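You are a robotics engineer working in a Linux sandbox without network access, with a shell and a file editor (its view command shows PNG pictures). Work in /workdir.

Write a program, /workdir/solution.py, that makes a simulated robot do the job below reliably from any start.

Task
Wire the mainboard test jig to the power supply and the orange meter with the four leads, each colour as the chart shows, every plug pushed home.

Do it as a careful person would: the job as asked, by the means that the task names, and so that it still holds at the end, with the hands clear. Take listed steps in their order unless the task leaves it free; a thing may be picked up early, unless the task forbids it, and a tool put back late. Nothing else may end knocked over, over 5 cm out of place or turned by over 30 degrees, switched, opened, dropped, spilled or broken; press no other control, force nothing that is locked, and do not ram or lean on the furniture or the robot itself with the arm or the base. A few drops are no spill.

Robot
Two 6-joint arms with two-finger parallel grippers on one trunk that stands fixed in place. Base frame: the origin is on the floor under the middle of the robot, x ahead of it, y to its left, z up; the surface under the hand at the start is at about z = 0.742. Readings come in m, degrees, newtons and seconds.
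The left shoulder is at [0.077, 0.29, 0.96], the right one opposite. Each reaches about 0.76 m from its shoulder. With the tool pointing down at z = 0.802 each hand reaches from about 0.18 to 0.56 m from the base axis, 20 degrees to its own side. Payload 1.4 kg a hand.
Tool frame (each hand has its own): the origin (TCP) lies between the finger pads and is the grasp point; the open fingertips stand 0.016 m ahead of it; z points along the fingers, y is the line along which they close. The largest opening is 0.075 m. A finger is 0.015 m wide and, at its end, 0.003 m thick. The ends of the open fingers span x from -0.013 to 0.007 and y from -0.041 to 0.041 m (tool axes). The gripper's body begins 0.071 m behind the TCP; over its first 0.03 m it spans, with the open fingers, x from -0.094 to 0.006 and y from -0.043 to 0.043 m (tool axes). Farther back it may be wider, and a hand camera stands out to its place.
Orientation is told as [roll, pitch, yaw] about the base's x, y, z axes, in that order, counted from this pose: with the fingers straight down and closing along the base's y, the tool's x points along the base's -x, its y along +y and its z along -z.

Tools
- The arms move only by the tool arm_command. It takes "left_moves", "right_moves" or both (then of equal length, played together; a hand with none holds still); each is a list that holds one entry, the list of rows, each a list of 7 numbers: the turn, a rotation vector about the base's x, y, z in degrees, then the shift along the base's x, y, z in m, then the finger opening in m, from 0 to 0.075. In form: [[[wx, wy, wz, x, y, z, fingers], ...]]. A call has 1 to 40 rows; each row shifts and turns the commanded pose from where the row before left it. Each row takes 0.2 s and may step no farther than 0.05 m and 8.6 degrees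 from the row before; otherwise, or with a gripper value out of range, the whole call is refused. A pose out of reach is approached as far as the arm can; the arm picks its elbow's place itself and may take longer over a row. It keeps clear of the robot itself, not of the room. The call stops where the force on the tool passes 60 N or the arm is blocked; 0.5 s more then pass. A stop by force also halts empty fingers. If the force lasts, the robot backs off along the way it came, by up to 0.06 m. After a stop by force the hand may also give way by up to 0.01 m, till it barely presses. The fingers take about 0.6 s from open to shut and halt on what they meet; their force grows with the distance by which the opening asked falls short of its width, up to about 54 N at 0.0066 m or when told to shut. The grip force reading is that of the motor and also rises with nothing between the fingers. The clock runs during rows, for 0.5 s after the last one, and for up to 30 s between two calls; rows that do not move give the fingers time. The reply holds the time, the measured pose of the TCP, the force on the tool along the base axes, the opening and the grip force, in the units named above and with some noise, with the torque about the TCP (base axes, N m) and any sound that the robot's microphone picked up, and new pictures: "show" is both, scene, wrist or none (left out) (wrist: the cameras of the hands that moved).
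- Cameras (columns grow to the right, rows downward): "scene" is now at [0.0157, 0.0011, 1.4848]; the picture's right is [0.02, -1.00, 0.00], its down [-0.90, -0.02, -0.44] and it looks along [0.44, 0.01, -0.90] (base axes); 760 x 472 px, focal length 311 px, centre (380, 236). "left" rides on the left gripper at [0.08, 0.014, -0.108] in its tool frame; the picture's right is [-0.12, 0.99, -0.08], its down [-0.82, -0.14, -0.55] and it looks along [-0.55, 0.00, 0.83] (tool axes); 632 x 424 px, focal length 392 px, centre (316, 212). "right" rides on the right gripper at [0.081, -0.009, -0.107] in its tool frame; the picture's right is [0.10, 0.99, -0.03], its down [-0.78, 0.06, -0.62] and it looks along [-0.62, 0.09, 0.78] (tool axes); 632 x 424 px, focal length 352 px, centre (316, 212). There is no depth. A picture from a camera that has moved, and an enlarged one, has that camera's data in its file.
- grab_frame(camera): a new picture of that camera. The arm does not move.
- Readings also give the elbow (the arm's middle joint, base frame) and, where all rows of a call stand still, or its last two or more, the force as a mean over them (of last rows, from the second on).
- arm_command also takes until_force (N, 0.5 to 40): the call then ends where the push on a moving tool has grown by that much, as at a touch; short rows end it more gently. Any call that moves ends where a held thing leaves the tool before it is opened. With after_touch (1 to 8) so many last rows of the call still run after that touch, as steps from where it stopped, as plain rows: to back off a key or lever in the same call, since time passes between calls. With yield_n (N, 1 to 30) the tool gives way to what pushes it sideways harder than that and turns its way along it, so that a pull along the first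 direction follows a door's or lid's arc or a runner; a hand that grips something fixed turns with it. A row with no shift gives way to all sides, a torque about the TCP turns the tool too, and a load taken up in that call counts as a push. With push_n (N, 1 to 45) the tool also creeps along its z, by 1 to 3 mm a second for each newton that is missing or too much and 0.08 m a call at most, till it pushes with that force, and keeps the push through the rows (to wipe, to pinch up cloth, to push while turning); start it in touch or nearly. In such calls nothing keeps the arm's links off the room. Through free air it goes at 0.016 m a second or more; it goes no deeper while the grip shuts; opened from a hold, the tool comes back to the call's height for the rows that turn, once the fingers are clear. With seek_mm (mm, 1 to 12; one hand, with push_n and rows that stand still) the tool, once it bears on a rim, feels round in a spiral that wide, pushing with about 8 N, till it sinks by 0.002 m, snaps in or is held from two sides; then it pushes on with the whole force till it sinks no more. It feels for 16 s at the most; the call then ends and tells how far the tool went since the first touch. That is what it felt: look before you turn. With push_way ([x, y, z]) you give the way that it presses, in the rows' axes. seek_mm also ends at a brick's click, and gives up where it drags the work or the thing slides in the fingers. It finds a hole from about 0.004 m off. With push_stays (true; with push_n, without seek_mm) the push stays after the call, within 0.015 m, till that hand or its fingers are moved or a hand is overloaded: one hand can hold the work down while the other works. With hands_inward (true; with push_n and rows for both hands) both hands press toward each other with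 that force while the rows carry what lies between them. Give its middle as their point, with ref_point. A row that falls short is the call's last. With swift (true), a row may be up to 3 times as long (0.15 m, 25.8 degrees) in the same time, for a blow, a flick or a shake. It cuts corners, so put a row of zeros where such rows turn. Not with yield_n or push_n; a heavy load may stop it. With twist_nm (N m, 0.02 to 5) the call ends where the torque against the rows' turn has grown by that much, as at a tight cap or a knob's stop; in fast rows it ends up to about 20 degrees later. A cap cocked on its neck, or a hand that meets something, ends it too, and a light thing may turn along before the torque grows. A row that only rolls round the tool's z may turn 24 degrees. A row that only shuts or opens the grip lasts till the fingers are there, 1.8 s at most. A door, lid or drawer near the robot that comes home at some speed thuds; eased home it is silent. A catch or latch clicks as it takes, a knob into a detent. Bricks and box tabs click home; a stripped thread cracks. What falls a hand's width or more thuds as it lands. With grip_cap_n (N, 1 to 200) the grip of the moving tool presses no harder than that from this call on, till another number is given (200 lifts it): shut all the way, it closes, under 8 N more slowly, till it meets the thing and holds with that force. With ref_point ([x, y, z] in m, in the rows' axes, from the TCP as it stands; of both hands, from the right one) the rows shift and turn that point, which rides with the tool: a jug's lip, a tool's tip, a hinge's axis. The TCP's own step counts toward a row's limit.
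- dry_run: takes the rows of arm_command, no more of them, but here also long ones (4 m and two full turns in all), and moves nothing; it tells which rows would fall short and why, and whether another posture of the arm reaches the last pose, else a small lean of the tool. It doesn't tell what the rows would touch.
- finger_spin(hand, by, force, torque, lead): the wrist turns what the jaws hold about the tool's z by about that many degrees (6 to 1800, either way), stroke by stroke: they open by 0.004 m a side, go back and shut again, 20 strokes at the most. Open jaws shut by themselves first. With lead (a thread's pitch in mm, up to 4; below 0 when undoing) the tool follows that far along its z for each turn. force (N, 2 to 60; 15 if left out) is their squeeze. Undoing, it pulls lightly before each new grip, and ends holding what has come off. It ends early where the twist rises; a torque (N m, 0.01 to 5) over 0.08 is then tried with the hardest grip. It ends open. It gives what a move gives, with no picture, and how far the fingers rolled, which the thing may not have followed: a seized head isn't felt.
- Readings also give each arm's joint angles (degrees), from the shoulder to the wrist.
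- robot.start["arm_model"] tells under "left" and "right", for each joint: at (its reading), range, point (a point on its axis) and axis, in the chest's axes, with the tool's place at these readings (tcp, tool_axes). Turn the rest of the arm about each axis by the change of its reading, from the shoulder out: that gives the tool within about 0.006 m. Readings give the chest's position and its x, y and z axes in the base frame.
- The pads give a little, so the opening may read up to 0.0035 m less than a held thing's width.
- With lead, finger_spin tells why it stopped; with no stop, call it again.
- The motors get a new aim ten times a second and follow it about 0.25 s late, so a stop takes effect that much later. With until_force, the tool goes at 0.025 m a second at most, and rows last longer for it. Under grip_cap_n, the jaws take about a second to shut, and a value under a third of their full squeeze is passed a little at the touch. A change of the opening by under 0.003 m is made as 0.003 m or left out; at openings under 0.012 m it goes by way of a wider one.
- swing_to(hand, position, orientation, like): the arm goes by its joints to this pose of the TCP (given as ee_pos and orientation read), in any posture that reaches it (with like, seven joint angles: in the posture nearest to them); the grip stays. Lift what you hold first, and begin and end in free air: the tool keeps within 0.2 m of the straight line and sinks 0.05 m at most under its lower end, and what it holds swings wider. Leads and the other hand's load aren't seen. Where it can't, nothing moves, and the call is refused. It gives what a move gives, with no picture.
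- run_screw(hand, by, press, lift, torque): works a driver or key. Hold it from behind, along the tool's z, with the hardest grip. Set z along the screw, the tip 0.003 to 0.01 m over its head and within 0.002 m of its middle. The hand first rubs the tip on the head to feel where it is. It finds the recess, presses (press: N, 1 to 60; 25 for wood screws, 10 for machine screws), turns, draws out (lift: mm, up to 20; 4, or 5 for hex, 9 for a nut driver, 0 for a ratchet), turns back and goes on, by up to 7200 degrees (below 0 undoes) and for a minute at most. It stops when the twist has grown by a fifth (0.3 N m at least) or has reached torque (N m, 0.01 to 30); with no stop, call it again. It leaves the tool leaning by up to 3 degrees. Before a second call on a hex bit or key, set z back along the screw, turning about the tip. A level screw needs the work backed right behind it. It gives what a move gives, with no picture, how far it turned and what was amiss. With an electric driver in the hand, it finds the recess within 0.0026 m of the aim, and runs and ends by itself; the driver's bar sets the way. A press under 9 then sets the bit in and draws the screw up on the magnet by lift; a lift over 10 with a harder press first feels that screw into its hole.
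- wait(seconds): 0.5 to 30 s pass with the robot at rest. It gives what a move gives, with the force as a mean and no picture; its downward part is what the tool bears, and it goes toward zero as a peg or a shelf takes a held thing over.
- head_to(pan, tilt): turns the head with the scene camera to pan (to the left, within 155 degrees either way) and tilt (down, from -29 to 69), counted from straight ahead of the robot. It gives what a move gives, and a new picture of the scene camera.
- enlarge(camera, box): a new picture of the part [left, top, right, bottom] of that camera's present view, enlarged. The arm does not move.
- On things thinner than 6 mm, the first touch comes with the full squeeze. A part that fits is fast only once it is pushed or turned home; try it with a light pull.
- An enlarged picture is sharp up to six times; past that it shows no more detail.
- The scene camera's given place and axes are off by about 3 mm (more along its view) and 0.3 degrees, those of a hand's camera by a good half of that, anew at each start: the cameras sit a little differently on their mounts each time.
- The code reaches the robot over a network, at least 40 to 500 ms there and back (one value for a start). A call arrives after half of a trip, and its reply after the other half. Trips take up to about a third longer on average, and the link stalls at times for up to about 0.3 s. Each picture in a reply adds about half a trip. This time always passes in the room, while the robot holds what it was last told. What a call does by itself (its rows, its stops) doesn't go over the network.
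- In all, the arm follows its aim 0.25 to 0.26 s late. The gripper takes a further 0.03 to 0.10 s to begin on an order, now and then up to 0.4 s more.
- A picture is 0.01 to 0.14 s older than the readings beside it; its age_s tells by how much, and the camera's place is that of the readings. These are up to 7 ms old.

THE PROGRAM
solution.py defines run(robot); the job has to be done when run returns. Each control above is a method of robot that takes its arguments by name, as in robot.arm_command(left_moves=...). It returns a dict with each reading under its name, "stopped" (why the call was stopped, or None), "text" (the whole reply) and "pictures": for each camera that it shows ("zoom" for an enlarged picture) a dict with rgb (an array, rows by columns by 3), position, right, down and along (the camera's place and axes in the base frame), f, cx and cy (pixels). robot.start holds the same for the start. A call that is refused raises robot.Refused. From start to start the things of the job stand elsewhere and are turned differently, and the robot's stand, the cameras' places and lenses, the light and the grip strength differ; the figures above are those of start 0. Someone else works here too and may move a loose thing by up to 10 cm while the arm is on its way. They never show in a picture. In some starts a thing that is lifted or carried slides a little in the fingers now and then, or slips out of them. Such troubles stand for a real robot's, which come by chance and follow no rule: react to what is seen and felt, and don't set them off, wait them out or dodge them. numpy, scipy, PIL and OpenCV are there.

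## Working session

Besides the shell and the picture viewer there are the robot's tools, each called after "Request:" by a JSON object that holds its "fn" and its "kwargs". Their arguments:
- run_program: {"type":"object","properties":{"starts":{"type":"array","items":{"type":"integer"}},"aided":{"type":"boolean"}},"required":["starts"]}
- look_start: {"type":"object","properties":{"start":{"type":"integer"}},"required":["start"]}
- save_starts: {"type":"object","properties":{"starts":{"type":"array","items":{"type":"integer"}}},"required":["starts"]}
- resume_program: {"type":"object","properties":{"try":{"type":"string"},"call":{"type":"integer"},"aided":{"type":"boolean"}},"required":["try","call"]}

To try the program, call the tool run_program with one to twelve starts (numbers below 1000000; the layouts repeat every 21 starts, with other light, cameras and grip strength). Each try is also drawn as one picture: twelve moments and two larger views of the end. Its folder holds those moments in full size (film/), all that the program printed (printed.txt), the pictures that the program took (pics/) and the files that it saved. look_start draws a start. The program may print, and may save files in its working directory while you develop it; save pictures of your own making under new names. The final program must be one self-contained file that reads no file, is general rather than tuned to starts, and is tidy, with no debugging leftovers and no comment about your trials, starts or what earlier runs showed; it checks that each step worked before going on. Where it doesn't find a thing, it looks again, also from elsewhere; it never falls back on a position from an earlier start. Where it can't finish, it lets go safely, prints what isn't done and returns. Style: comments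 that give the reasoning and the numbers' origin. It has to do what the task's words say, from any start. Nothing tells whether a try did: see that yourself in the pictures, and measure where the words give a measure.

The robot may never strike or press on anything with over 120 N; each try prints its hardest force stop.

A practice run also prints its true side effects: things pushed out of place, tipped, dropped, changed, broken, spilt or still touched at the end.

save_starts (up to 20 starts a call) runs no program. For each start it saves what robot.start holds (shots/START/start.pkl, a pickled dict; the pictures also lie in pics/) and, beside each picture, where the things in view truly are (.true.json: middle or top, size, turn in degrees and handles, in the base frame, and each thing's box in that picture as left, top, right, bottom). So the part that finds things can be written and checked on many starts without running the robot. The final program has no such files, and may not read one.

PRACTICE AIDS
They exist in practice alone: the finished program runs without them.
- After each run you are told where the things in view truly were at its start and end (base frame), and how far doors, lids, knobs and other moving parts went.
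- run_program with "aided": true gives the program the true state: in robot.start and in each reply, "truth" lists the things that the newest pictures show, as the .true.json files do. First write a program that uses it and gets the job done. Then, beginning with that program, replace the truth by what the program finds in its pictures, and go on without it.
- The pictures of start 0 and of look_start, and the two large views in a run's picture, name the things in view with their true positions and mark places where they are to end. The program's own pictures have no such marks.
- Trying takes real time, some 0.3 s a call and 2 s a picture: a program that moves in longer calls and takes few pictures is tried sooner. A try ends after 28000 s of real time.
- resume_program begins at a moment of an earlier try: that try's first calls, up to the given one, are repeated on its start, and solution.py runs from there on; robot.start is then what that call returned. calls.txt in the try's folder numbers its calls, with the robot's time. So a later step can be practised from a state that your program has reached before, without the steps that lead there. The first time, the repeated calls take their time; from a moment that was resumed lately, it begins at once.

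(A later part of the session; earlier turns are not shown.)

```bash
cd /workdir && cat src/i_skill.py
```

```text
# ---------------------------------------------------------------- handling

# The finger openings that go with a good grip. A plug is square, and may be caught by its faces or by its edges.
PLUG_READS, EDGE_READS, CABLE_READS = (9 * MM, 17.5 * MM), (12.5 * MM, 17.5 * MM), (0.4 * MM, 5 * MM)
BEND = 0.55     # mm per N by which the fingers stay behind where the motors read them when they press sideways
INWARD = np.array([1.0, 0, 0])
TOUCH = 2.5 * INWARD        # half of what makes the supply slide


def descend(pilot, grasp, lowest):
    """Lower the hand to a height over the grasp, or until it is held up; returns the height that it has come to."""
    arm = pilot.arm
    pilot.hop(arm.reach(grasp.moved(HOVER * UP)))
    arm.approach([grasp.moved(height * MM * UP) for height in (42, 30, 21, 15)])
    height = np.inf
    for aim in np.arange(11 * MM, lowest - MM, -3 * MM):
        arm.press([grasp.moved(aim * UP)])
        before, height = height, (arm.frame().origin - grasp.origin)[2]
        # Higher up than the bench can be, a hand that only lags is more likely held by a joint's friction.
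        if height > aim + 2 * MM and (height < 4 * MM or before - height < MM):
            break
    print('  touch', round(aim * 1e3), ((arm.frame().origin - grasp.origin) * 1e3).round(1), arm.read('wrist_force'))  #D
    arm.press([grasp.moved((height - MM) * UP)])
    return height


def square_up(pilot, grasp):
    """Change a grip on a plug's edges, in which it would swivel under the push, for one on its faces.

    It is the cable's twist that stands a plug on an edge. So the hand rolls until the fingers meet its faces,
    and rolls back with just so much play between them that it settles on the bench."""
    arm, lying = pilot.arm, grasp @ pilot.hold.inverse()
    for roll in (25 * DEG, -25 * DEG):
        poses = [lying @ Frame((4 * share - 1) * MM * UP, turn(INWARD, share * roll)) @ pilot.hold
                 for share in np.linspace(0, 1, 6)]
        if (EDGE_READS[0] < arm.read('grip_width') < EDGE_READS[1] and
                pilot.room(arm.reach(poses[-1].moved(6 * MM * UP))[None], JAW_GAP)[0] > 0):
            arm.grip(21 * MM)
            arm.press(poses)
            print('  rolled', roll / DEG, ((arm.frame().origin - poses[-1].origin) * 1e3).round(1), arm.read('wrist_force'))  #D
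            arm.grip(arm.grip(0) + 3.5 * MM)
            arm.press(poses[::-1])
            arm.grip(0)
            print('  squared', arm.read('grip_width'), ((arm.frame().origin - grasp.origin) * 1e3).round(1), arm.read('wrist_force'))  #D


def pick(pilot, plug, hold, widths):
    """Take a lead with that hold. The fingertips are set on the bench, which fixes the height of the grip."""
    arm, grasp = pilot.arm, Frame.level(plug.middle, plug.azimuth) @ hold
    arm.opening = JAW_GAP
    if descend(pilot, grasp, -4 * MM) < 7 * MM:     # they may stand on a cable, but on nothing thicker
        pilot.hold = hold
        arm.grip(0)
        square_up(pilot, grasp)
    width = arm.read('grip_width')
    print('  grip', width, ((arm.frame().origin - grasp.origin) * 1e3).round(1), arm.read('wrist_force'))  #D
    # A cable that is caught beside the plug reads like a grip on its edges.
    with_cable = width > EDGE_READS[0] and pilot.bench.crowding(plug.colour, plug.middle, plug.azimuth, PLUG_WIDTH) > 8
    if with_cable or not widths[0] < width < widths[1]:
        arm.grip(JAW_GAP)
        pilot.hold = None
    arm.press([grasp.moved(share * HOVER * UP) for share in (0.3, 0.6, 1)])
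    if not pilot.hold:
        pilot.bench.misses.append(grasp.world(FINGERTIPS))
        raise Failed(f'the fingers stayed {width / MM:.1f} mm apart and did not get the {plug.colour} lead')


def lay_down(pilot, place):
    """Lay the held plug on the bench in the pose `place`."""
    grasp = place @ pilot.hold
    descend(pilot, grasp, 2 * MM)
    pilot.arm.grip(JAW_GAP)
    pilot.hold = None
    pilot.arm.press([grasp.moved(share * HOVER * UP) for share in (0.3, 0.6, 1)])


def dangle(pilot, top):
    """Hold the lead so that its cable hangs down from that point, or as near to it as the arm can."""
    arm, random, count = pilot.arm, pilot.random, 6000
    misses = random.normal(0, 1, (count, 3)) * random.uniform(0, 0.3, (count, 1)) ** 2
    tool = pilot.postures(top + misses, [30, -50, -110], [170, 50, 110])
    bend = apply(tool, pilot.hold.local([-0.055, 0, 0]))        # the cable turns down this far behind the held plug
    q = arm.solve(tool, top + misses - bend)
    # With the fingers raised, the cable would fall back over the hand.
    cost = 30 * norm(misses) + 15 * bend[:, 2] + 2 * np.maximum(tool[:, 2, 2], 0) + 0.5 * norm((q - arm.q)[:, 3:])
    cost += 200 * np.maximum(0.03 - pilot.room(q, PLUG_WIDTH), 0)
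    best = cost.argmin()
    print('  dangle', pilot.bench.frame.local(top).round(2), misses[best].round(2), bend[best].round(2), np.degrees(q[best]).round(), tool[best, 2, 2].round(2))  #D
    pilot.go(q[best])


def shove(pilots, spots, free=1):
    """Lead the shut fingertips along a level line of points, the first `free` of which are to touch no device.

    The hand leans as there is the most room. False if no arm can do it."""
    way = unit(spots[-1] - spots[0])
    checks = [(spot, np.eye(3)) for spot in [spots[0] + HOVER * UP, *spots[:free]]]
    checks.append((spots[0], turn(np.cross(UP, way), 10 * DEG)))        # as it tilts when its tips are held back
    for pilot in pilots:
        arm, tools = pilot.arm, pilot.postures(np.tile(spots[0], (2000, 1)), [130, -35, -110], [220, 35, 110])
        room = np.where(arm.slack(arm.solve(tools, spots[-1] - tools @ FINGERTIPS)) > 5 * DEG, 1.0, -1)
        for spot, tilt in checks:
            tools, room = tools[room > 0], room[room > 0]
            if len(tools):
                room = np.minimum(room, pilot.room(arm.solve(tilt @ tools, spot - tilt @ tools @ FINGERTIPS), 0))
        if np.any(room > 0):
            poses = [Frame(spot - tools[room.argmax()] @ FINGERTIPS, tools[room.argmax()]) for spot in spots]
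            arm.opening = 0
            pilot.hop(arm.reach(poses[0].moved(HOVER * UP)))
            arm.approach([poses[0].moved(share * HOVER * UP) for share in (0.6, 0.35, 0.2)])
            force = 0
            print('  shove', arm.side, room.max(), poses[0].axes.T @ way, poses[0].axes[2])  #D
            for pose in poses:
                # A leaning hand that is held back would dig in. So it makes up for its lag, and lifts a little.
                arm.press([pose], force * (way + 0.3 * UP), FINGERTIPS)
                lag = (pose.world(FINGERTIPS) - arm.frame().world(FINGERTIPS)) @ way / MM
                print('    shove', round(lag, 1), round(force, 1), ((arm.frame().world(FINGERTIPS) - pose.world(FINGERTIPS)) * 1e3).round(1), arm.read('wrist_force'))  #D
                force = np.clip(force + 0.3 * (lag - 2), 0, 12)     # the wrist gives 1 mm for each 0.3 N
            halfway = poses[len(poses) // 2]
            arm.press([halfway, halfway.moved(HOVER * UP)])
            return True
    return False


def turn_supply(pilots, angle):
    """Turn the supply about its rear by pushing its side near the front, as low as may be so that it does not tip."""
    bench = pilots[0].bench
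    # Friction and the arm's bending keep the fingertips about 6 mm behind their aim.
    pushes = np.linspace(-0.02, 6 * MM + SUPPLY_PIVOT[1] * abs(angle), 20) - bench.scale * SUPPLY_SIZE[0] / 2
    if not any(shove(pilots, [bench.supply.world([np.sign(angle) * push, 0.012, height]) for push in pushes])
               for height in (0.04, 0.07, 0.1)):
        raise Failed('neither arm can turn the supply')


def rake(pilots, plug):
    """Draw a plug out into the open by its sleeve, body or pin: shut fingers get in where open ones do not."""
    bench, random = pilots[0].bench, pilots[0].random
    lines = [plug.middle + along * MM * heading(plug.azimuth) - 2 * MM * UP +
             np.outer(np.linspace(-gap * MM, 0.09, 8), heading(plug.azimuth + way * DEG))
             for along, gap in ((-22, 12), (0, 16), (22, 12)) for way in (-120, -90, -60, 60, 90, 120)]
    lines.sort(key=lambda line: -bench.free_ground(plug.colour, line).sum() * random.uniform(0.7, 1))
    if not any(shove(pilots, line) for line in lines[:9]):
        raise Failed(f'no way was found to get at the {plug.colour} plug')


def wipe_off(pilots, point, azimuth):
    """Push a cable sideways off a panel, and as nearly as may be toward the mat's middle, which gives it slack."""
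    ways = heading(azimuth + np.array([-135, -110, -90, -70, -45, 45, 70, 90, 110, 135]) * DEG)
    ways = ways[np.argsort(ways @ (point - pilots[0].bench.frame.world([0, -0.15, 0])))]
    if not any(shove(pilots, point - 2 * MM * UP + np.outer(np.linspace(-0.012, length, 8), way), free=8)
               for length in (0.07, 0.025) for way in ways):
        raise Failed('the cable that lies across it is out of reach')


def hold_down_supply(pilot):
    """Bear down on the supply's top with the shut fingertips, which more than doubles what it takes to slide it.

    Returns the hand's pose, or None if it cannot get there."""
    arm, bench = pilot.arm, pilot.bench
    _, depth, height = bench.scale * SUPPLY_SIZE
    spots = bench.supply.world(pilot.random.uniform([-0.03, 0.05, height], [0.03, depth - 0.02, height], (3000, 3)))
    tools = pilot.postures(spots, [120, -35, -110], [220, 35, 110])
    low, high = [arm.solve(tools, spots + rise * UP - tools @ FINGERTIPS) for rise in (0.015, HOVER)]
    # The robot keeps the arms' aims apart, and that of a pushing hand lies about 0.04 m beyond it.
    gap = pilot.gap_to_mate(*pilot.spheres(low, 0)) - 0.04
    gap[np.minimum(pilot.room(low, 0), pilot.room(high, 0)) < 0.01] = -1
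    best = np.argmin(tools[:, 2, 2] - 20 * np.minimum(gap, 0.06))       # upright, if there is room
    print('    gap', gap[best], tools[best, 2, 2], np.degrees(low[best]).round(), bench.supply.local(spots[best]))  #D
    if gap[best] < 0:
        return None
    pose = Frame(spots[best] - tools[best] @ FINGERTIPS, tools[best])
    arm.opening = 0
    try:
        pilot.go(arm.reach(pose.moved(HOVER * UP)))
        arm.approach([pose.moved(share * HOVER * UP) for share in (0.6, 0.35, 0.2)])
        arm.press([pose])
        arm.press([pose], bench.supply.axes @ [0, -5, -25], FINGERTIPS)
    except Failed as trouble:
        print(f'The supply cannot be held down: {trouble}.')
        return None
    return pose


def sight_socket(insertion, name):
    """The socket's hole as the hand camera sees it, from a pose as near to the insertion's as shows it well."""
    pilot = insertion.pilot
    arm, bench, socket = pilot.arm, pilot.bench, pilot.bench.sockets[name]
    turns = pilot.random.normal(0, 1, (3000, 3)) * pilot.random.uniform(0, 0.9, (3000, 1))
    tool = Rotation.from_rotvec(turns).as_matrix() @ (insertion.pin @ insertion.hold).axes
    # 21 degrees off the tool's axis and 8 to one side, the view passes both the picture's edge and the held plug.
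    aside = pilot.random.choice([-8, 8], len(tool)) * DEG
    sight = turn([0, 1, 0], -21 * DEG) @ turn([1, 0, 0], aside) @ UP
    distance = pilot.random.uniform(0.16, 0.26, len(tool))
    q = arm.solve(tool, socket.panel.origin - apply(tool, arm.mount.origin * [1, 0, 1] + distance[:, None] * sight))
    squareness = -apply(tool, sight) @ socket.panel.axes[:, 2]
    cost = norm(turns) + 2 * distance + 10 * np.maximum(0.45 - squareness, 0) - 0.5 * squareness
    cost += 100 * np.maximum(0.012 - pilot.room(q, PLUG_WIDTH), 0)
    patch = Patch(socket.panel, (-0.02, 0.02), (-0.02, 0.02), 0.4 * MM)
    for _ in range(2):
        best = cost.argmin()
        pilot.go(q[best])
        views = arm.look(socket.panel.origin, 1200)
        for ring in find_rings(views, patch, bench.scale * RING_RADIUS):
            miss, ray = ring.point - socket.panel.origin, unit(ring.point - views[0].frame.origin)
            print('  ring', ring.colour, round(ring.score, 2), (miss * 1e3).round(1), ((miss - ray * (miss @ ray)) * 1e3).round(1))  #D
            # The next socket is over twice that far away, and a cable across the ring takes up to half of its score.
            if ring.colour == socket.colour and ring.score > 0.45 and norm(miss) < 12 * MM:
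                return ring.point - ray * (miss @ ray)      # along the ray the picture tells nothing
        cost[aside == aside[best]] += 1
    return None


class Pin:
    """The pin of a held plug at its socket.

    Its tip's place is counted in mm from the hole as seen: inward, across the fingers, and the way that they point.
    The hole may lie about 5 mm from where it was seen, so the pin is set down 10 mm short of it and slid across."""

    CLEAR = -24     # the depth from which the pin comes, and to which it backs off

    def __init__(self, insertion, hole, leeway):
        self.pilot, self.arm = insertion.pilot, insertion.pilot.arm
        self.tip = insertion.hold.local([self.pilot.bench.scale * (PLUG_LENGTH / 2 + PIN_LENGTH), 0, 0])
        self.tool = (insertion.pin @ insertion.hold).axes
        inward = insertion.pin.axes[:, 0]
        across = unit(np.cross(self.tool[:, 2], inward))
        self.hole = Frame(hole, np.transpose([inward, across, np.cross(inward, across)]))
        self.down = -UP @ self.hole.axes * (1 - INWARD)     # across the pin, so zero for an upright one
        self.level, self.supply = norm(self.down) > 0.5, self.pilot.bench.supply
        self.plugs_home, self.surface = self.arm.link.snaps - self.arm.link.pops, 0
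        self.expected = (-leeway, 12)       # where the panel may be met; the arm bends, which makes it seem deeper
        self.deepest = PIN_LENGTH / MM + 3  # beyond this, the plug slips in the fingers or the device slides
        self.brace = None                   # the pose in which the other hand holds the device

    def pose(self, place, roll=0):
        axes = turn(self.hole.axes[:, 0], roll * DEG) @ self.tool
        return Frame(self.hole.world(np.multiply(place, MM)) - axes @ self.tip, axes)

    def place(self):
        return self.hole.local(self.arm.frame().world(self.tip)) / MM

    def felt(self):
        """The force with which the tip presses, as far as the motors can tell."""
        return -np.array(self.arm.read('wrist_force')) @ self.hole.axes

    def press(self, place, force=np.zeros(3), rolls=(0,)):
        self.arm.press([self.pose(place, roll) for roll in rolls], self.hole.axes @ force, self.tip)
        print('    press', np.round(place, 1), '%g' % round(force[0], 1), '%g' % round(norm(force[1:]), 1), self.place().round(1), (np.array(self.arm.read('wrist_force')) @ self.hole.axes).round(0))  #D
        return self.place()

    def snapped(self):
        return self.arm.link.snaps - self.arm.link.pops > self.plugs_home

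    def land(self, lane, along):
        """Set the tip on the panel, which is where it stays behind its aim and a light push gets it no farther.

        It comes from high enough up that the joints' friction, worth up to 8 mm, is all taken up on the way."""
        self.arm.press([self.pose([depth, lane, along]) for depth in (self.CLEAR, -15)])
        self.arm.approach([self.pose([depth, lane, along]) for depth in (-12, -9, -6.5)])
        for depth in range(-4, 15, 2):
            self.surface = self.press([depth, lane, along])[0]
            if depth > self.surface + 2.5 and self.press([self.surface, lane, along], TOUCH)[0] < self.surface + 1.5:
                break
        if not self.expected[0] < self.surface < min(self.expected[1], depth - 2.5):
            self.press([self.CLEAR, lane, along])
            raise Failed('the pin did not meet the panel where it should, so the plug or the panel has shifted')
        self.expected = (self.surface - 4, self.surface + 4)

    def sweep(self, lane, along):
        """Slide the tip over the panel; True if it seems to be caught.

        The tip slides the way the fingers point, which drives a caught pin in rather than out."""
        self.land(lane, along)
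        aim, place, trail = np.array([self.surface, lane, along]), self.place(), []
        while True:
            before, place = place, self.press(aim, TOUCH)
            # A tip that sticks must not be forced on: 11 N turn the plug in the fingers. If it is on the hole's
            # bevel, a straight push sinks it; if not, it is lifted so that it catches up with its aim.
            if self.felt()[2] > 5 and place[0] - self.surface < 1.5:
                if self.press(place, 4 * INWARD, (6, -6, 0))[0] - self.surface > 2:
                    return True
                self.press(aim - 1.5 * INWARD)
                place = self.press(aim, TOUCH)
            lag = aim[2] - place[2]
            trail.append([place[0], lag])
            self.surface, drag = np.median(trail[:-3] or trail[:1], axis=0)
            # In the hole, the tip has sunk by more than the readings scatter, and it stays behind its aim.
            if (place[0] - self.surface > 1.5 and lag - drag > 2.5) or lag > 10:
                return True
            if place[2] - 0.6 * lag > 8:        # the arm bends, so the tip drags still farther behind than is read
                return False
            # A step is shorter than the reach of the hole. Steering has no effect unless the tip is moving.
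            steer = 0.25 * np.clip(place[2] - before[2], 0, 2) * (lane - place[1])
            aim[1:] = np.clip(aim[1] + steer, lane - 3, lane + 3), aim[2] + 1.4

    def twists(self, span):
        """Rolls (degrees) that turn the plug to and fro through that span, or as much of it as there is room for."""
        slid = max(self.place()[0] - self.surface - PIN_LENGTH / MM, 0) if self.level else 0
        self.pilot.bench.place_supply(self.supply.moved(slid * MM * self.hole.axes[:, 0]))
        rolls = np.arange(-span, span + 1, 2)
        poses, middle = [self.pose([12 + slid, 0, 0], roll) for roll in rolls], len(rolls) // 2
        q = self.arm.solve(np.array([pose.axes for pose in poses]), np.array([pose.origin for pose in poses]))
        gaps = self.pilot.gaps(q, PLUG_WIDTH)
        blocked = np.any(gaps < np.minimum(gaps[:, [middle]] - 2 * MM, -5 * MM), axis=0)     # the margins allow 5 mm
        blocked = (blocked | (self.arm.slack(q) < 3 * DEG)) & (np.abs(rolls) > 4)
        free = sorted(rolls[~blocked & (blocked.cumsum() == blocked.cumsum()[middle])], key=abs)[:middle + 1]
        ends = [0, max(free), min(free), 0]
        return np.concatenate([np.linspace(a, b, 2 + abs(b - a) // 7)[1:] for a, b in zip(ends, ends[1:])])

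    def push(self, span):
        """Push ever harder until the plug snaps or it is plain that it will not. True if the pin is in the hole.

        The socket's spring takes up to about 20 N, but the supply slides under 5. So a level pin also bears down,
        the more so if the supply gives way. Twisting takes away the friction that this causes in the socket."""
        mouth = place = tip = self.place()
        down, fingers = self.down, self.tool[:, 2] @ self.hole.axes
        stiff = self.tool @ unit(self.arm.hand + self.tip) @ self.hole.axes
        force, share, relief, missed = 5, 0.8, 0, False
        print('    rolls', self.twists(span).min(), self.twists(span).max())  #D
        for count in range(60):
            load = force * INWARD + (2 if self.brace else min(share * force, 28)) * down
            aim = mouth + (place - mouth) * INWARD + ((place - mouth) @ down) * down
            try:
                place = self.press(aim, load - relief * stiff, self.twists(span))
            except Failed as trouble:
                print(f'Easing off: {trouble}.')
                break
            before, tip = tip, place - BEND * (load - (load @ fingers) * fingers)
            depth, gain, drop = tip[0] - self.surface, tip[0] - before[0], (tip - mouth) @ down
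            # The first 7 mm of a socket are free, and it keeps a level pin from dropping.
            missed = (count > 1 and place[0] - self.surface < 4.5) or (drop > 5 and depth < 7)
            strained = force > 32 or norm(self.felt()) > 42     # the robot stops a move at 60 N
            if self.snapped() or missed or strained or drop > 9 or depth > self.deepest:
                break
            # On the line from the wrist to the tip, a millimetre's error makes 8 N; friction reads as up to 12.
            relief = max(relief + 0.7 * ((self.felt() - load) @ stiff - 12), 0)
            if depth > 13 and gain > 1:         # deeper than where a plug snaps: the supply is sliding
                share = min(share + 0.15, 1.4)
            force = max(5, force * np.interp(gain, [0, 2.5, 5], [1.25, 1, 0.9]))        # no harder while it moves
        self.press(tip - max((tip - mouth) @ down - 3, 0) * down, 1.5 * INWARD)      # right a plug that has tilted
        return not missed

    def steady_supply(self):
        """Have the other hand hold the supply if it can. If not, the supply may slide for a while and is drawn back."""
        self.draw_back()
        self.brace = hold_down_supply(self.pilot.mate)
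        self.deepest = self.place()[0] - self.surface + 25
        print('    brace', bool(self.brace))  #D

    def draw_back(self):
        """Bring the supply back by its plug if it has slid away. Lifting a little eases it and locks the pin."""
        if self.brace:
            self.pilot.mate.arm.press([self.brace, self.brace.moved(HOVER * UP)])
        place, snapped = self.place(), self.snapped()
        slid = place[0] - self.surface - PIN_LENGTH / MM
        if snapped:         # the plug holds well enough to make up for earlier tries too
            slid += max(self.pilot.bench.strayed(self.supply)[0] @ self.hole.axes[:, 0], 0) / MM
        if slid > 15:       # less may be only the arm's bending, and does no harm
            for back in np.arange(0, slid + 8, 8):
                if self.snapped() == snapped and self.arm.slack(self.arm.reach(self.pose(place - back * INWARD))) > 0:
                    self.press(place - back * INWARD, -3 * self.down)
            for force in (6, 1.5):          # seat the plug again
                self.press(self.place(), force * (INWARD + self.down), self.twists(14))

    def regrip(self):
        """Let the plug straighten itself in case it is wedged, and take it farther back in case the fingers are
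        what has met the panel."""
        place = self.place()
        if not self.level:      # an upright plug that has not snapped is 12 mm deep at most
            place[0] = min(place[0], self.surface + 12)
        self.deepest = max(self.deepest, place[0] - self.surface + 7)
        self.arm.grip(self.arm.read('grip_width') + 8 * MM)
        self.tip = self.tip + 3 * MM * self.hole.axes[:, 0] @ self.tool
        self.arm.approach(3 * [self.pose(place)])
        if self.arm.grip(0) < PLUG_READS[0]:
            self.let_go()
            raise Failed('the plug fell out of the socket')

    def let_go(self):
        """Open the fingers by 4 mm a side, and draw them straight back as far as there is room."""
        self.arm.grip(self.arm.read('grip_width') + 8 * MM)
        self.pilot.hold = None
        hand = self.arm.frame()
        path = self.arm.solve(hand.axes, hand.world(np.outer([5, 12, 20, 30, 45, 60, 80, 100], -MM * UP)))
        free = self.pilot.room(path, self.arm.opening) > -5 * MM
        self.arm.move(path[:2 + np.argmin(np.r_[free[2:], False])])

    def enter(self, twist):
        """Search lane by lane. Where it was only friction that caught the tip, it is set down again farther on."""
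        for lane in (0, 2.2, -2.2, 4.4, -4.4):      # a hole catches from about 1.7 mm off
            along, caught = -10, True
            while caught and along < 5:
                caught = self.sweep(lane, along)
                if self.snapped() or (caught and self.push(twist)):
                    return
                along = max(along + 2.5, self.place()[2] - 3)
                self.press([self.CLEAR, *self.place()[1:]])
        raise Failed('the pin did not find the hole')

    def insert(self, twist):
        """True if the plug went home; False if it is left in the socket short of that."""
        self.pilot.hop(self.arm.reach(self.pose([self.CLEAR, 0, -10])))
        try:
            self.enter(twist)
            for remedy in [self.steady_supply, self.regrip] * 2 if self.level else [self.regrip] * 2:
                if not self.snapped():
                    remedy()
                    if not self.push(40):
                        self.press([self.CLEAR, *self.place()[1:]])
                        raise Failed('the pin came out of the hole again')
            self.draw_back()
        except Failed as trouble:
            # A plug that is in has to be left there: pulling at it would lift the meter out of its cradle.
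            if not self.pilot.hold or self.place()[0] < self.surface + 5:
                raise
            print(f'Leaving the plug as it is: {trouble}.')
        self.let_go()
        return self.snapped()
```

```bash
cd /workdir && grep -v "^    press\|^   task" runs/071_start34/printed.txt | sed -n '45,200p' | cut -c1-200
```

```text
  touch -4 [-0.4  0.3 -3. ] [-3.2, 1.1, 3.1]
  grip 0.0106 [ 0.7 -0.5 -2.9] [-2.0, 2.1, 1.2]
  dangle [-0.04 -0.1   0.72] [ 0. -0.  0.] [-0.02 -0.04 -0.  ] [-54.  21.  26.  15. -39. 107.] 0.34
  dangle [-0.35 -0.19  0.51] [-0.  0. -0.] [ 0.01 -0.05 -0.01] [-28. -33. 105.  16. -55. 103.] -0.01
  dangle [-0.32 -0.18  0.36] [-0.  0.  0.] [ 0.01 -0.05 -0.01] [-32. -32. 131.   2. -55.  99.] -0.14
  dangle [-0.16 -0.13  0.21] [ 0.  0. -0.] [-0.01 -0.04 -0.02] [-52.  13. 114.   9. -61.  84.] -0.38
  ring red 0.83 [-0.1  1.6  0. ] [ 0.5  1.1 -0.5]
    rolls -8.0 6.0
  [379] heard snap stopped None
KEPT s5 at call 391 t 0 cpu 91
supply + red [-0.29 -0.18] None
  stage left 4.0 0.037 [-0.285 -0.19  -0.213 -0.092] 103 32
  touch -4 [ 0.2  0.5 -1.5] [-0.4, -0.6, 10.0]
  grip 0.0013 [-1.3  0.2 -1.2] [1.6, -2.0, 8.7]
  touch 2 [-0.6  0.2  2.5] [-1.0, 1.4, 4.6]
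KEPT s6 at call 429 t 0 cpu 98
supply + red [-0.21 -0.09] ('left', 0.0, array([-0.64,  0.  ,  0.77]))
  touch -4 [ 0.1  0.6 -1.8] [-5.1, 1.6, 7.9]
  grip 0.0104 [ 0.3 -0.1 -1.3] [-0.5, -0.1, 2.1]
  ring red 0.91 [-0.8  2.9 -1.2] [-0.6  2.9 -1.3]
    rolls -20.0 20.0
  [479] heard snap stopped None
KEPT s7 at call 491 t 0 cpu 104
supply - black [-0.28 -0.16] ('right', 0.3, array([-0.64,  0.  ,  0.77]))
  touch -4 [-0.5  0.7 -2. ] [-3.9, -5.4, 4.2]
  grip 0.0104 [ 0.7  0.9 -1.6] [0.3, -0.2, 1.0]
  ring plain 0.86 [-0.8  2.7 -3.6] [-2.1  2.  -3.1]
    rolls -8.0 16.0
  [540] heard snap stopped None
KEPT s8 at call 552 t 0 cpu 108
meter V yellow [ 0.32 -0.13] ('right', 0.1, array([-0.64,  0.  ,  0.77]))
  touch -4 [-0.5 -3.2 -0.5] [-11.5, 11.4, 25.8]
  grip 0.0106 [ 1.1 -2.2  0.3] [-1.9, 3.7, 6.2]
  ring red 0.9 [-0.7  0.8  0. ] [-0.7  0.8  0. ]
    rolls -8.0 6.0
  [605] heard snap stopped None
KEPT s9 at call 617 t 0 cpu 113
meter COM blue [ 0.33 -0.19] ('right', 0.0, array([0.87, 0.  , 0.48]))
  touch -4 [-0.7 -0.8 -0.8] [-1.7, 4.8, 10.7]
  grip 0.0104 [ 0.3 -0.9 -0.4] [-1.6, 1.6, 3.8]
  ring plain 0.71 [ 4.2 19.4  0. ] [ 3.8 19.5  0.2]
  ring plain 0.66 [ 1.5 -3.5  0. ] [-0.4 -2.8  1. ]
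meter COM: the pin did not meet the panel where it should, so the plug or the panel has shifted.
  touch 5 [-3.5  1.3 18.2] [4.2, -4.4, 33.4]
KEPT s10 at call 678 t 0 cpu 118
UNSEEN ['meter V']
meter COM blue [ 0.36 -0.12] ('right', 0.0, array([0.87, 0.  , 0.48]))
  wipe (array([ 0.4761, -0.3787,  0.7737]), 1.8147415753834988)
  shove right 0.0011018722622882465 [ 0.1655 -0.9754  0.1457] [-0.0081 -0.1491 -0.9888]
    shove -1.0 0 [-1.2  0.  -1.2] [-0.7, 0.5, 1.7]
    shove -2.0 0.0 [-2.4 -0.2 -4.2] [3.5, -0.8, -1.2]
    shove -1.9 0.0 [-2.1  0.2 -4.6] [4.5, -1.4, -1.0]
    shove -1.6 0.0 [-2.1 -0.4 -4.9] [3.7, -2.4, -1.1]
    shove -1.7 0.0 [-2.2 -0.3 -4.4] [3.7, -0.3, -1.2]
    shove -1.6 0.0 [-2.5 -1.  -4.1] [2.9, -1.8, -1.4]
    shove -1.7 0.0 [-2.8 -1.3 -4.3] [3.1, -1.7, -0.8]
    shove -1.1 0.0 [-1.9 -1.1 -3.7] [2.1, -2.3, -0.2]
KEPT s11 at call 702 t 0 cpu 123
meter COM blue [ 0.36 -0.12] ('right', 0.0, array([0.87, 0.  , 0.48]))
  wipe (array([ 0.4721, -0.3797,  0.7737]), 1.8383577074874913)
  shove right 0.0011562743315697511 [ 0.2544 -0.9665  0.0353] [ 0.0509 -0.0231 -0.9984]
    shove 0.6 0 [ 0.1 -1.  -0.3] [1.3, -0.2, 1.2]
    shove -0.8 0.0 [-1.2 -0.5 -3.1] [-1.9, 0.9, -0.7]
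    shove -0.8 0.0 [-1.4 -0.8 -2. ] [5.5, -2.0, -1.2]
    shove -0.2 0.0 [-0.6 -0.8 -2.6] [1.6, -0.6, -3.1]
    shove 0.5 0.0 [-0.4 -1.6 -2.1] [3.0, -2.3, -0.7]
    shove 1.1 0.0 [ 0.1 -2.1 -2.1] [1.8, -0.9, -1.1]
    shove 0.8 0.0 [-0.4 -2.4 -1.9] [2.8, -2.2, -0.3]
    shove 2.6 0.0 [ 1.3 -3.  -1.6] [2.2, -1.3, -0.1]
KEPT s12 at call 726 t 0 cpu 129
meter COM blue [ 0.36 -0.12] ('right', 0.0, array([0.87, 0.  , 0.48]))
  touch 8 [-1.8  1.7 19.5] [0.3, -0.4, 24.2]
  grip 0.0258 [ 0.   0.6 21.3] [0.6, 0.4, 13.2]
meter COM: the fingers stayed 25.8 mm apart and did not get the blue lead.
KEPT s13 at call 746 t 0 cpu 134
meter COM blue [ 0.36 -0.12] ('right', 0.0, array([0.87, 0.  , 0.48]))
  touch 8 [-1.6  1.9 20.2] [-0.6, -0.9, 24.0]
  grip 0.0258 [-0.1  0.8 21.7] [3.7, -1.4, 12.7]
meter COM: the fingers stayed 25.8 mm apart and did not get the blue lead.
KEPT s14 at call 766 t 0 cpu 139
meter COM blue [ 0.36 -0.12] None
  stage right 4.23 0.06 [ 0.414 -0.098  0.315 -0.186] -122 -169
  touch -1 [-0.3 -0.1  1.2] [-0.8, 0.2, 7.3]
  grip 0.0015 [ 0.1 -0.4  1.4] [2.4, 0.4, 9.0]
  touch 2 [ 0.  -0.1  2.6] [0.3, 0.1, 0.6]
KEPT s15 at call 803 t 0 cpu 146
meter COM blue [ 0.27 -0.18] ('right', 0.0, array([0.87, 0.  , 0.48]))
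  touch -4 [ 0.   0.6 -0.7] [0.2, -1.0, 7.1]
  grip 0.0106 [-0.1  0.7 -0.3] [0.4, -1.7, 2.3]
  ring plain 0.7 [  4.5 -20.5   0. ] [  2.6 -20.7   1.2]
  ring plain 0.37 [-0.9 -4.2  0. ] [ 0.3 -4.  -0.8]
meter COM: the pin did not meet the panel where it should, so the plug or the panel has shifted.
  touch 2 [0.4 0.3 2.4] [-3.4, 0.5, 0.8]
KEPT s16 at call 866 t 0 cpu 152
meter COM blue [ 0.29 -0.16] ('right', 1.3, array([0.92, 0.  , 0.39]))
  touch -4 [0.3 1.2 0. ] [-0.5, -2.3, 8.2]
  rolled -25.0 [-2.6 -0.8  2. ] [-0.2, -4.0, 9.3]
  squared 0.0108 [0.1 2.3 0.4] [1.4, -1.2, 2.0]
  grip 0.0108 [0.1 2.3 0.4] [1.4, -1.2, 2.0]
  ring plain 0.5 [ -9.5 -18.8   0. ] [ -0.3 -16.7  -6.1]
  ring plain 0.43 [ 17.2 -22.1   0. ] [  7.1 -23.8   5.6]
  ring plain 0.44 [22.1 17.2  0. ] [ 4.4 16.   9.9]
meter COM: the pin did not meet the panel where it should, so the plug or the panel has shifted.
  touch 8 [-0.6  0.7 13.7] [-1.6, 0.2, 12.1]
KEPT s17 at call 933 t 0 cpu 158
meter V yellow [0.49 0.  ] None
  stage right 10.7 0 [ 0.495  0.004  0.293 -0.193] 485 125
  touch -4 [-0.3 -1.   0. ] [-2.3, 2.1, 11.1]
  grip 0.0 [ 0.2 -1.7  0.5] [-3.1, 2.0, 6.9]
meter V: the fingers stayed 0.0 mm apart and did not get the yellow lead.
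KEPT s18 at call 958 t 0 cpu 163
meter V yellow [0.49 0.  ] None
  stage right 10.86 0.042 [ 0.544  0.033  0.295 -0.197] -93 -155
  touch 8 [ 0.5 -1.7 17.5] [-1.8, 2.2, 21.1]
  grip 0.026 [ 1.7 -2.3 20.4] [2.9, 0.3, 11.5]
meter V: the fingers stayed 26.0 mm apart and did not get the yellow lead.
KEPT s19 at call 978 t 0 cpu 169
meter V yellow [0.49 0.  ] None
  stage right 14.34 0.044 [ 0.545  0.034  0.325 -0.21 ] -91 -155
  touch 8 [ 1.3 -2.2 18.4] [-0.9, 1.8, 22.9]
  grip 0.0258 [ 2.5 -2.8 21.4] [3.7, -0.5, 10.0]
meter V: the fingers stayed 25.8 mm apart and did not get the yellow lead.
KEPT s20 at call 998 t 0 cpu 174
meter V yellow [0.49 0.  ] None
  stage right 15.77 0.154 [ 0.54  -0.033  0.296 -0.196] -121 -155
meter V: the right hand met something.
KEPT s21 at call 1013 t 0 cpu 180
meter V yellow [0.49 0.  ] None
  stage right 14.86 0 [ 0.495  0.004  0.301 -0.195] 485 125
  touch -4 [0.2 0.3 0.2] [-2.9, 2.4, 9.4]
  grip 0.0 [-0.  -0.8  1. ] [-2.0, 0.5, 2.6]
meter V: the fingers stayed 0.0 mm apart and did not get the yellow lead.
KEPT s22 at call 1038 t 0 cpu 185
meter V yellow [0.49 0.  ] None
  stage right 16.45 0.064 [ 0.542  0.046  0.348 -0.206] -75 -115
  touch -1 [ 1.7 -3.6  4.1] [1.5, -1.0, 9.2]
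  grip 0.0 [-1.4 -2.3  3.1] [-3.2, 1.9, 1.1]
meter V: the fingers stayed 0.0 mm apart and did not get the yellow lead.
KEPT s23 at call 1062 t 0 cpu 191
meter V yellow [0.5 0. ] None
  stage right 17.15 0.098 [ 0.55   0.019  0.294 -0.19 ] -93 -155
meter V: the right hand met something.
KEPT s24 at call 1077 t 0 cpu 196
meter COM blue [ 0.36 -0.14] None
  stage right 4.12 0.064 [ 0.4   -0.098  0.292 -0.198] -106 -169
  touch -4 [-1.  -0.7  0.1] [-0.5, 2.1, 18.2]
  grip 0.0011 [ 0.2 -0.8  0.9] [-2.2, 2.1, 9.2]
  touch 2 [-0.1 -0.3  2.5] [-0.4, 0.1, 1.1]
KEPT s25 at call 1115 t 0 cpu 203
meter COM blue [ 0.24 -0.19] ('right', 0.0, array([0.87, 0.  , 0.48]))
  touch -4 [ 1.2  0.3 -0.8] [-0.6, -1.5, 7.1]
  rolled 25.0 [4.2 0.7 1.7] [-0.8, -0.8, 3.5]
  squared 0.0108 [ 0.4  0.4 -0.4] [-2.2, 0.5, 1.3]
  grip 0.0108 [ 0.4  0.4 -0.4] [-2.2, 0.5, 1.3]
  ring plain 0.72 [-18.3  13.2   0. ] [-5.7 13.2 -8.5]
meter COM: the pin did not meet the panel where it should, so the plug or the panel has shifted.
```

```bash
cd /workdir && cat src/e_bench.py
```

```text
# ---------------------------------------------------------------- the bench

# Sizes of the equipment, measured in rectified pictures. They all vary together by a few percent,
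# so each is multiplied by the scale that the length of the jig's row of sockets gives.
JIG_SOCKETS, JIG_HEIGHT = np.array([-103, -44, 44, 103]) * MM, 28 * MM
METER_SOCKETS, METER_HEIGHT = np.array([-26, 0, 26]) * MM, 32 * MM
SUPPLY_SOCKETS, SUPPLY_SOCKET_HEIGHT = np.array([-35.1, 0, 35.1]) * MM, 33 * MM
SUPPLY_SIZE = np.array([112, 145, 126]) * MM
SUPPLY_RIM = 2 * MM                         # by this much its panel stands out of the blue case
SUPPLY_PIVOT = np.array([0, 0.13, 0])       # what the supply turns about when its front is pushed aside
RING_RADIUS = 8.5 * MM
PLUG_WIDTH, PLUG_LENGTH, PIN_LENGTH, SLEEVE_LENGTH = 12 * MM, 29 * MM, 16 * MM, 10 * MM
LEAD_LENGTH = 0.465         # between the middles of its plugs; the one size that does not vary
ARCH_HEIGHT = 0.13          # how high a cable rises from a plug that stands in the jig or the meter

# The sockets from left to right, on the bench as on the chart.
SOCKET_NAMES = ['supply -', 'supply EARTH', 'supply +', 'jig 19 V', 'jig GND', 'jig REF', 'jig TEST',
                'meter A', 'meter COM', 'meter V']

BASE = Frame(np.zeros(3), np.eye(3))
BASE_PLATE = Box(BASE, [-0.1, -0.43, 0.75], [0.16, 0.43, 0.87])      # the robot's, on which both arms stand
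MAT = Box(BASE, [-0.41, -0.25, -1], [0.41, -0.03, 1])       # its part in front of the devices, in the bench's frame

Socket = namedtuple('Socket', 'panel colour')       # the panel's origin is the hole, its z points out of it
# A plug that lies on the bench: the middle of its body, the heading of its pin, and how clearly it shows.
Plug = namedtuple('Plug', 'colour middle azimuth score')


class Bench:
    """What the scene camera has found.

    `frame` lies on the bench top under the middle of the jig's sockets: x runs along them to the
    right, y toward the wall. `supply` lies under the middle of the supply's front panel, y into the case."""

    def __init__(self, link):
        self.link = link
        self.height = 0.742         # good to about 0.01 m; calibrating an arm measures it
        self.sockets, self.plugs = {}, []
        self.supply_home = None     # where the supply stood at first
        self.misses = []            # the places where a grip has failed
        self.unseen = []            # the sockets whose plugs the latest survey did not show
        self.wired, self.snapped = {}, {}       # by socket: its plug's colour, and whether that was heard to go home

    def photograph(self, points, focal=1150, pan=0):
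        """Views that show the points; a focal length of 1150 px resolves 0.75 mm on the bench."""
        whole = View(self.link.call('head_to', pan=pan, tilt=58)['pictures']['scene'])
        return self.link.enlarge('scene', whole, points, focal)

    def find_fixtures(self, views):
        """Locate the jig and the meter in its cradle, both of which are screwed down, and the chart behind the jig."""
        ahead = Frame.level([0, 0, self.height + JIG_HEIGHT], -90 * DEG)
        rings = find_rings(views, Patch(ahead, (-0.6, 0.6), (0.2, 0.8), 0.8 * MM), RING_RADIUS)
        jig = find_row(rings, JIG_SOCKETS, ['red', 'plain', 'blue', 'yellow'], ahead.axes[:, 0])
        meter = find_row(rings, METER_SOCKETS, ['plain', 'plain', 'red'], ahead.axes[:, 0])
        if not (jig and meter):
            raise Failed('the sockets of the jig and the meter were not found')
        self.eye = views[0].frame.origin
        row = jig[-1].point - jig[0].point
        self.scale = norm(row) / np.ptp(JIG_SOCKETS)
        for name, ring in zip(SOCKET_NAMES[3:], jig + meter):
            top = self.height + self.scale * (JIG_HEIGHT if 'jig' in name else METER_HEIGHT)
            point = pierce(self.eye, ring.point - self.eye, Frame.level(top * UP, 0))
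            self.sockets[name] = Socket(Frame.level(point, azimuth_of(row)), ring.colour)
        middle = np.mean([self.sockets[name].panel.origin for name in SOCKET_NAMES[3:7]], axis=0)
        self.frame = Frame.level(np.r_[middle[:2], self.height], azimuth_of(row))
        # The chart, 0.42 m wide, leans against the wall by about 7 degrees.
        leaning = Frame(self.frame.world([0, 0.126, 0]), self.frame.axes @ turn([1, 0, 0], 82.5 * DEG))
        self.chart = Patch(leaning, (-0.21, 0.21), (0.05, 0.34), 0.7 * MM)

    def plane(self, height):
        return Frame(self.frame.world(height * UP), self.frame.axes)

    def read_chart(self, views):
        """The lead colour for each socket that gets one: the colour of the line below its ring on the chart."""
        rings = find_rings(views, self.chart, 9.5 * MM)
        level = np.median([ring.point[2] for ring in rings[:len(SOCKET_NAMES)]] or [0])
        rings = [ring for ring in rings if abs(ring.point[2] - level) < 5 * MM and ring.score > 0.6]
        rings.sort(key=lambda ring: self.frame.local(ring.point)[0])
        unlike = sum(ring.colour != self.sockets[name].colour for ring, name in zip(rings[3:], SOCKET_NAMES[3:]))
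        if len(rings) != len(SOCKET_NAMES) or unlike > 1:
            raise Failed("the chart's rings do not match the sockets")
        self.supply_colours = [ring.colour for ring in rings[:3]]
        image = cv2.medianBlur(rectify(views, self.chart), 3)
        image = image * (180 / np.median(image, axis=(0, 1)))       # the paper becomes a neutral light grey
        wiring = {}
        for name, ring in zip(SOCKET_NAMES, rings):
            column, row = np.round(self.chart.pixel(ring.point) + [0, 35 * MM / self.chart.pitch]).astype(int)
            colour = 'black' if image[row, column].max() < 80 else colour_name(image[row, column])
            if colour in LEAD_COLOURS:
                wiring[name] = colour
        if sorted(wiring.values()) != sorted(2 * list(LEAD_COLOURS)):
            raise Failed('the chart does not show two ends for each lead')
        return wiring

    def find_supply(self, views):
        """Fit the outline of the supply's blue case, first blurred and over a wide range, then sharp."""
        width, depth, height = self.scale * SUPPLY_SIZE
        patch = Patch(self.plane(height / 2), (-0.6, 0.05), (-0.28, 0.26), MM)
        image = np.float32(cv2.GaussianBlur(rectify(views, patch), (0, 0), 1) / self.mat)
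        # Hue is used because shade changes it little: 0 for the mat, 0.2 for the case, 0.55 for lead and mainboard.
        blueness = (image[..., 2] - image[..., 0]) / (image[..., 2] + image[..., 0] + 0.05)
        blueness[(blueness > 0.36) | (image[..., 0] > 0.8)] = 0
        case = largest_part(opened(blueness > 0.09, 21))        # 21 mm is wider than any plug
        if not case.any():
            raise Failed('the supply was not found')
        likeness = np.clip(2 * blueness / np.median(blueness[case]) - 0.5, 0, 1)
        corners = Box(BASE, [-width / 2, SUPPLY_RIM - depth / 2, -height / 2],
                      [width / 2, depth / 2 - SUPPLY_RIM, height / 2]).corners()
        top, walls = [1, 3, 7, 5], [[0, 1, 3, 2], [4, 5, 7, 6], [2, 3, 7, 6]]      # left, right and back

        def shape(azimuth):
            eye = Frame.level(middle, azimuth).local(self.eye)
            outline = pierce(eye, corners - eye, BASE)[:, :2]
            places = np.transpose(grid(*[np.arange(-0.16, 0.16, 0.7 * blur)] * 2))
            outside = beyond_polygon(places, outline[top])
            for wall in walls:
                centre, beyond = corners[wall].mean(0), beyond_polygon(places, outline[wall])
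                facing = unit(centre) @ unit(eye - centre)
                # Walls help the rough search only, and not at a grazing angle, where they mirror the room.
                if facing > 0.3 and blur > 5 * MM:
                    outside = np.minimum(outside, beyond)
                elif facing > 0:
                    outside[beyond < 0] = 1
            return outline_weights(places, outside, blur)

        middle = patch.world(pixels_of(case).mean(0))
        azimuths = azimuth_of(self.frame.axes[:, 0]) + np.arange(-100, 101, 5) * DEG
        for blur in (10 * MM, 5 * MM, 3 * MM):
            near = middle + np.transpose(grid(*[np.arange(-6, 7) * blur] * 2, [0]))
            score, middle, *azimuths = fit_shape(likeness, patch, shape, near, azimuths)
        if score < 0.5:         # a perfect outline scores 1
            raise Failed("the supply's outline was not found")
        self.place_supply(Frame.level(middle, azimuths[0]) @ Frame.level([0, -depth / 2, -height / 2], 0))

    def place_supply(self, frame):
        self.supply = frame
        for name, offset, colour in zip(SOCKET_NAMES, SUPPLY_SOCKETS, self.supply_colours):
            hole = self.supply.world(self.scale * np.array([offset, 0, SUPPLY_SOCKET_HEIGHT]))
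            self.sockets[name] = Socket(Frame(hole, self.supply.axes @ turn([1, 0, 0], 90 * DEG)), colour)

    def strayed(self, supply):
        """For a pose of the supply, the shift of its middle and the size of its turn from where it belongs."""
        middle = SUPPLY_SIZE * [0, 0.5, 0]
        return (supply.world(middle) - self.supply_home.world(middle),
                abs(azimuth_of(supply.axes[:, 0] @ self.supply_home.axes)))

    def devices(self):
        """Boxes round the three devices, their knobs and the plugs that are in."""
        meter = Frame(np.r_[self.sockets['meter COM'].panel.origin[:2], self.height], self.frame.axes)
        width, depth, height = SUPPLY_SIZE / MM
        boxes = [(self.frame, [-150, -31, 0], [150, 100, JIG_HEIGHT / MM]),
                 (self.frame, [-110, 30, 0], [115, 104, 42]),                   # the mainboard
                 (self.frame, [-166, 30, 0], [166, 60, 6]),                     # the mounting tabs
                 (meter, [-47, -25, 0], [47, 130, METER_HEIGHT / MM]),
                 (meter, [-22, 28, 0], [22, 74, 48]),                           # the range dial
                 (meter, [-68, 40, 0], [68, 70, 6]),
                 (self.supply, [-width / 2, 0, 0], [width / 2, depth, height]),
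                 (self.supply, [-34, -10, 66], [-18, 0, 81]),                   # the knobs
                 (self.supply, [18, -10, 66], [34, 0, 81])]
        boxes += [(self.sockets[name].panel, [-7, -7, 0], [7, 7, 40]) for name in self.wired]
        return [Box(frame, np.multiply(low, self.scale * MM), np.multiply(high, self.scale * MM))
                for frame, low, high in boxes]

    def open_ground(self, patch, eye):
        """Mask of where the bench top is not hidden from `eye` by a device or the robot's base plate."""
        mask = np.uint8(np.abs(self.frame.local(patch.points())[..., 1] + 0.07) < 0.2)
        for box in self.devices() + [BASE_PLATE]:
            corners = box.corners()
            corners[:, 2] = np.minimum(corners[:, 2], eye[2] - 0.03)
            outline = patch.pixel(pierce(eye, corners - eye, patch.frame))
            cv2.fillConvexPoly(mask, cv2.convexHull(np.int32(np.round(outline))), 0)
        return mask

    def find_plugs(self, colour, likeness, patch, eye):
        """The plugs that show in one colour's map, the clearest first.

        A plug in full view scores about 0.9, a cable that is doubled or crossed about 0.5."""
        half_length, half_width, sleeve = self.scale * np.array([PLUG_LENGTH / 2, PLUG_WIDTH / 2, SLEEVE_LENGTH])
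        places = np.transpose(grid(np.linspace(-1, 1, 41) * (half_length + sleeve), np.linspace(-13, 13, 23) * MM))
        thickness = cv2.GaussianBlur(likeness, (0, 0), 5 * MM / patch.pitch)
        plugs = []
        for pixel in peaks(thickness, 0.45, 15 * MM / patch.pitch)[:12]:
            near = patch.world(pixel)

            def shape(azimuth):
                # Seen at a slant, the body's sides widen its outline.
                slant = np.abs(Frame.level(eye, azimuth).local(near)[:2]) / (eye[2] - near[2])
                body = (np.abs(places) - [half_length, half_width] - 0.6 * half_width * slant).max(1)
                tail = np.maximum(places[:, 0], np.abs(places[:, 1]) - half_width / 2)
                return outline_weights(places, np.minimum(body, tail), 2.5 * MM)

            around = near + np.transpose(grid(*[np.arange(-6, 7, 3) * MM] * 2, [0]))
            fits = [fit_shape(likeness, patch, shape, around, np.arange(0, 360, 10) * DEG)]
            fits.append(fit_shape(likeness, patch, shape, around, [fits[0][2] + np.pi]))
            score, middle, azimuth = max(fits, key=lambda fit: fit[0])
            plugs.append(Plug(colour, middle, azimuth, score))
        return [plug for plug in sorted(plugs, key=lambda plug: -plug.score) if plug.score > 0.6 and
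                not any(other.score > plug.score and norm(other.middle - plug.middle) < 10 * MM for other in plugs)]

    def ground(self):
        """The part of the bench where leads may lie, at the height of a lying plug's axis."""
        return Patch(self.plane(self.scale * PLUG_WIDTH / 2), (-0.54, 0.52), (-0.28, 0.14), 0.8 * MM)

    def survey(self, views):
        """Locate everything that is loose, and check that the plugs that were put in are still there."""
        patch = self.ground()
        self.mat = np.median(rectify(views, Patch(self.frame, (-0.3, 0.3), (-0.2, -0.06), 3 * MM)), axis=(0, 1))
        self.find_supply(views)
        self.visible = self.open_ground(patch, self.eye)
        self.maps, self.cables, self.plugs, self.unseen = {}, {}, [], []
        for colour, likeness in lead_maps(rectify(views, patch), self.mat).items():
            self.maps[colour] = self.visible * likeness
            self.cables[colour] = patch.world(pixels_of(opened(likeness > 0.5, 3)))
            plugs = self.find_plugs(colour, self.maps[colour], patch, self.eye)
            for name in [name for name in self.wired if self.wired[name] == colour]:
                if not self.shows_plug(name, likeness):
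                    self.unseen.append(name)
                    # One that has snapped home counts as out only if something else says so too.
                    spare = len(plugs) + len(self.anchors(colour)) > 2
                    if spare or self.link.pops or not self.snapped[name] or self.is_bare(views, name):
                        del self.wired[name]
            self.plugs += plugs[:2 - len(self.anchors(colour))]
        self.plugs += [self.hidden_plug(colour) for colour in self.maps
                       if len(self.anchors(colour)) < 2 and all(plug.colour != colour for plug in self.plugs)]
        self.link.pops = 0

    def shows_plug(self, name, likeness):
        """Whether the lead's colour is seen where the core of its plug would stand in this socket."""
        patch = self.ground()
        core = self.sockets[name].panel.world(np.transpose(grid([-3, 0, 3], [-3, 0, 3], range(10, 29, 2))) * MM)
        shown = np.mean(sample(likeness, patch.pixel(pierce(self.eye, core - self.eye, patch.frame))) > 0.5)
        # Cables may hide over half of a plug, but one that did not snap has to show clearly that it stands.
        return shown >= (0.3 if self.snapped[name] else 0.85)

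    def is_bare(self, views, name):
        """A bare socket's ring scores over 0.7, what is left of it round a plug 0.63 at most."""
        patch = Patch(self.sockets[name].panel, (-0.02, 0.02), (-0.02, 0.02), 0.8 * MM)
        return any(ring.score > 0.7 and norm(ring.point - patch.frame.origin) < 8 * MM
                   for ring in find_rings(views, patch, self.scale * RING_RADIUS))

    def anchors(self, colour):
        """Where the lead's cable leaves those of its plugs that are in."""
        return [self.sockets[name].panel.world((PLUG_LENGTH + SLEEVE_LENGTH) * UP)
                for name in self.wired if self.wired[name] == colour]

    def follow(self, colour, start, end=None):
        """Points along a lead. Where its colour is missing, it rather runs under something than over bare ground."""
        patch = self.ground()
        cover = cv2.dilate(np.max([*self.maps.values(), 1.0 - self.visible], axis=0), disc(3))
        toll = 1 + 10 * (1 - cv2.GaussianBlur(self.maps[colour], (0, 0), 1)) ** 2 + 30 * (1 - cover)
        ends = [patch.pixel(pierce(self.eye, point - self.eye, patch.frame))
                for point in (start, end) if point is not None]
        return patch.world(ndimage.gaussian_filter1d(trace(toll, *ends) * 1.0, 6, axis=0, mode='nearest'))

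    def hidden_plug(self, colour):
        """A stand-in for a plug that does not show: where its cable is last seen."""
        seen = largest_part(opened(self.maps[colour] > 0.6, 3))
        if not seen.any():
            raise Failed(f'the {colour} lead was not found')
        course = self.follow(colour, self.follow(colour, self.ground().world(pixels_of(seen)[0]))[-1])
        for anchor in self.anchors(colour):
            course = course if norm(course[0] - anchor) > norm(course[-1] - anchor) else course[::-1]
        return Plug(colour, course[0], azimuth_of(course[0] - course[:30][-1]), 0)

    def course(self, plug):
        """Points along the cable, from this plug on."""
        others = [other.middle for other in self.plugs if other.colour == plug.colour and other is not plug]
        return self.follow(plug.colour, plug.middle, *others, *self.anchors(plug.colour))

    def uncovered(self, plug):
        """The points of the cable's course up to where it first runs under another lead."""
        course = self.course(plug)
        pixels = self.ground().pixel(course)
        others = np.max([sample(self.maps[other], pixels) for other in self.maps if other != plug.colour], axis=0)
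        return course[:1 + np.argmax(np.r_[others > 0.7, True])]

    def overhangs(self, points):
        """Which points lie beyond the mat's front edge, a finger's width from the bench's own."""
        return self.frame.local(points)[:, 1] < MAT.low[1]

    def cable_over(self, name, colour):
        """The place and heading of any other lead's cable that a plug of this colour would pinch in the socket."""
        panel, ring = self.sockets[name]
        for other in sorted(set(LEAD_COLOURS) - {colour, ring, 'black'}):       # the holes themselves are black
            points = pierce(self.eye, self.cables[other] - self.eye, panel.moved(4 * MM * panel.axes[:, 2]))
            gaps = norm(panel.local(points)[:, :2])
            if np.sum(gaps < RING_RADIUS) > 10:         # a plug's corners reach as far as the ring
                near = points[gaps < 15 * MM]
                return near.mean(0), azimuth_of(np.linalg.eigh(np.cov(near.T))[1][:, -1])
        return None

    def slack(self, colour, points):
        """By how much the lead's loose plug could go beyond the points; the bends at its two ends take 0.055 m."""
        return np.min([LEAD_LENGTH - 0.055 - norm(points - anchor) for anchor in self.anchors(colour)] +
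                      [np.ones(len(points))], axis=0)

    def crowding(self, colour, middles, azimuths, width):
        """The area (mm2) of cables and plugs where the fingers would land round things of that colour and width."""
        along, across = grid(np.arange(-22, 17, 2) * MM, np.arange(-18, 19, 2) * MM)       # what open fingertips span
        offsets = np.c_[along, across, 0 * along] @ np.swapaxes(turn(UP, azimuths), -1, -2)
        pixels = self.ground().pixel(middles[..., None, :] + offsets)
        beside = np.abs(across) > width / 2 + 4 * MM
        return 4 * np.any([(sample(likeness, pixels) > 0.6) & (beside | (other != colour))
                           for other, likeness in self.maps.items()], axis=0).sum(-1)

    def free_ground(self, colour, points):
        """How far the points lie from the other leads and from where the mat ends or is hidden."""
        patch = self.ground()
        free = self.visible & (MAT.distance(self.frame.local(patch.points())) < 0)
        for other, likeness in self.maps.items():
            free &= (likeness < 0.6) | (other == colour)
        return sample(ndimage.distance_transform_edt(free), patch.pixel(points)) * patch.pitch
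```

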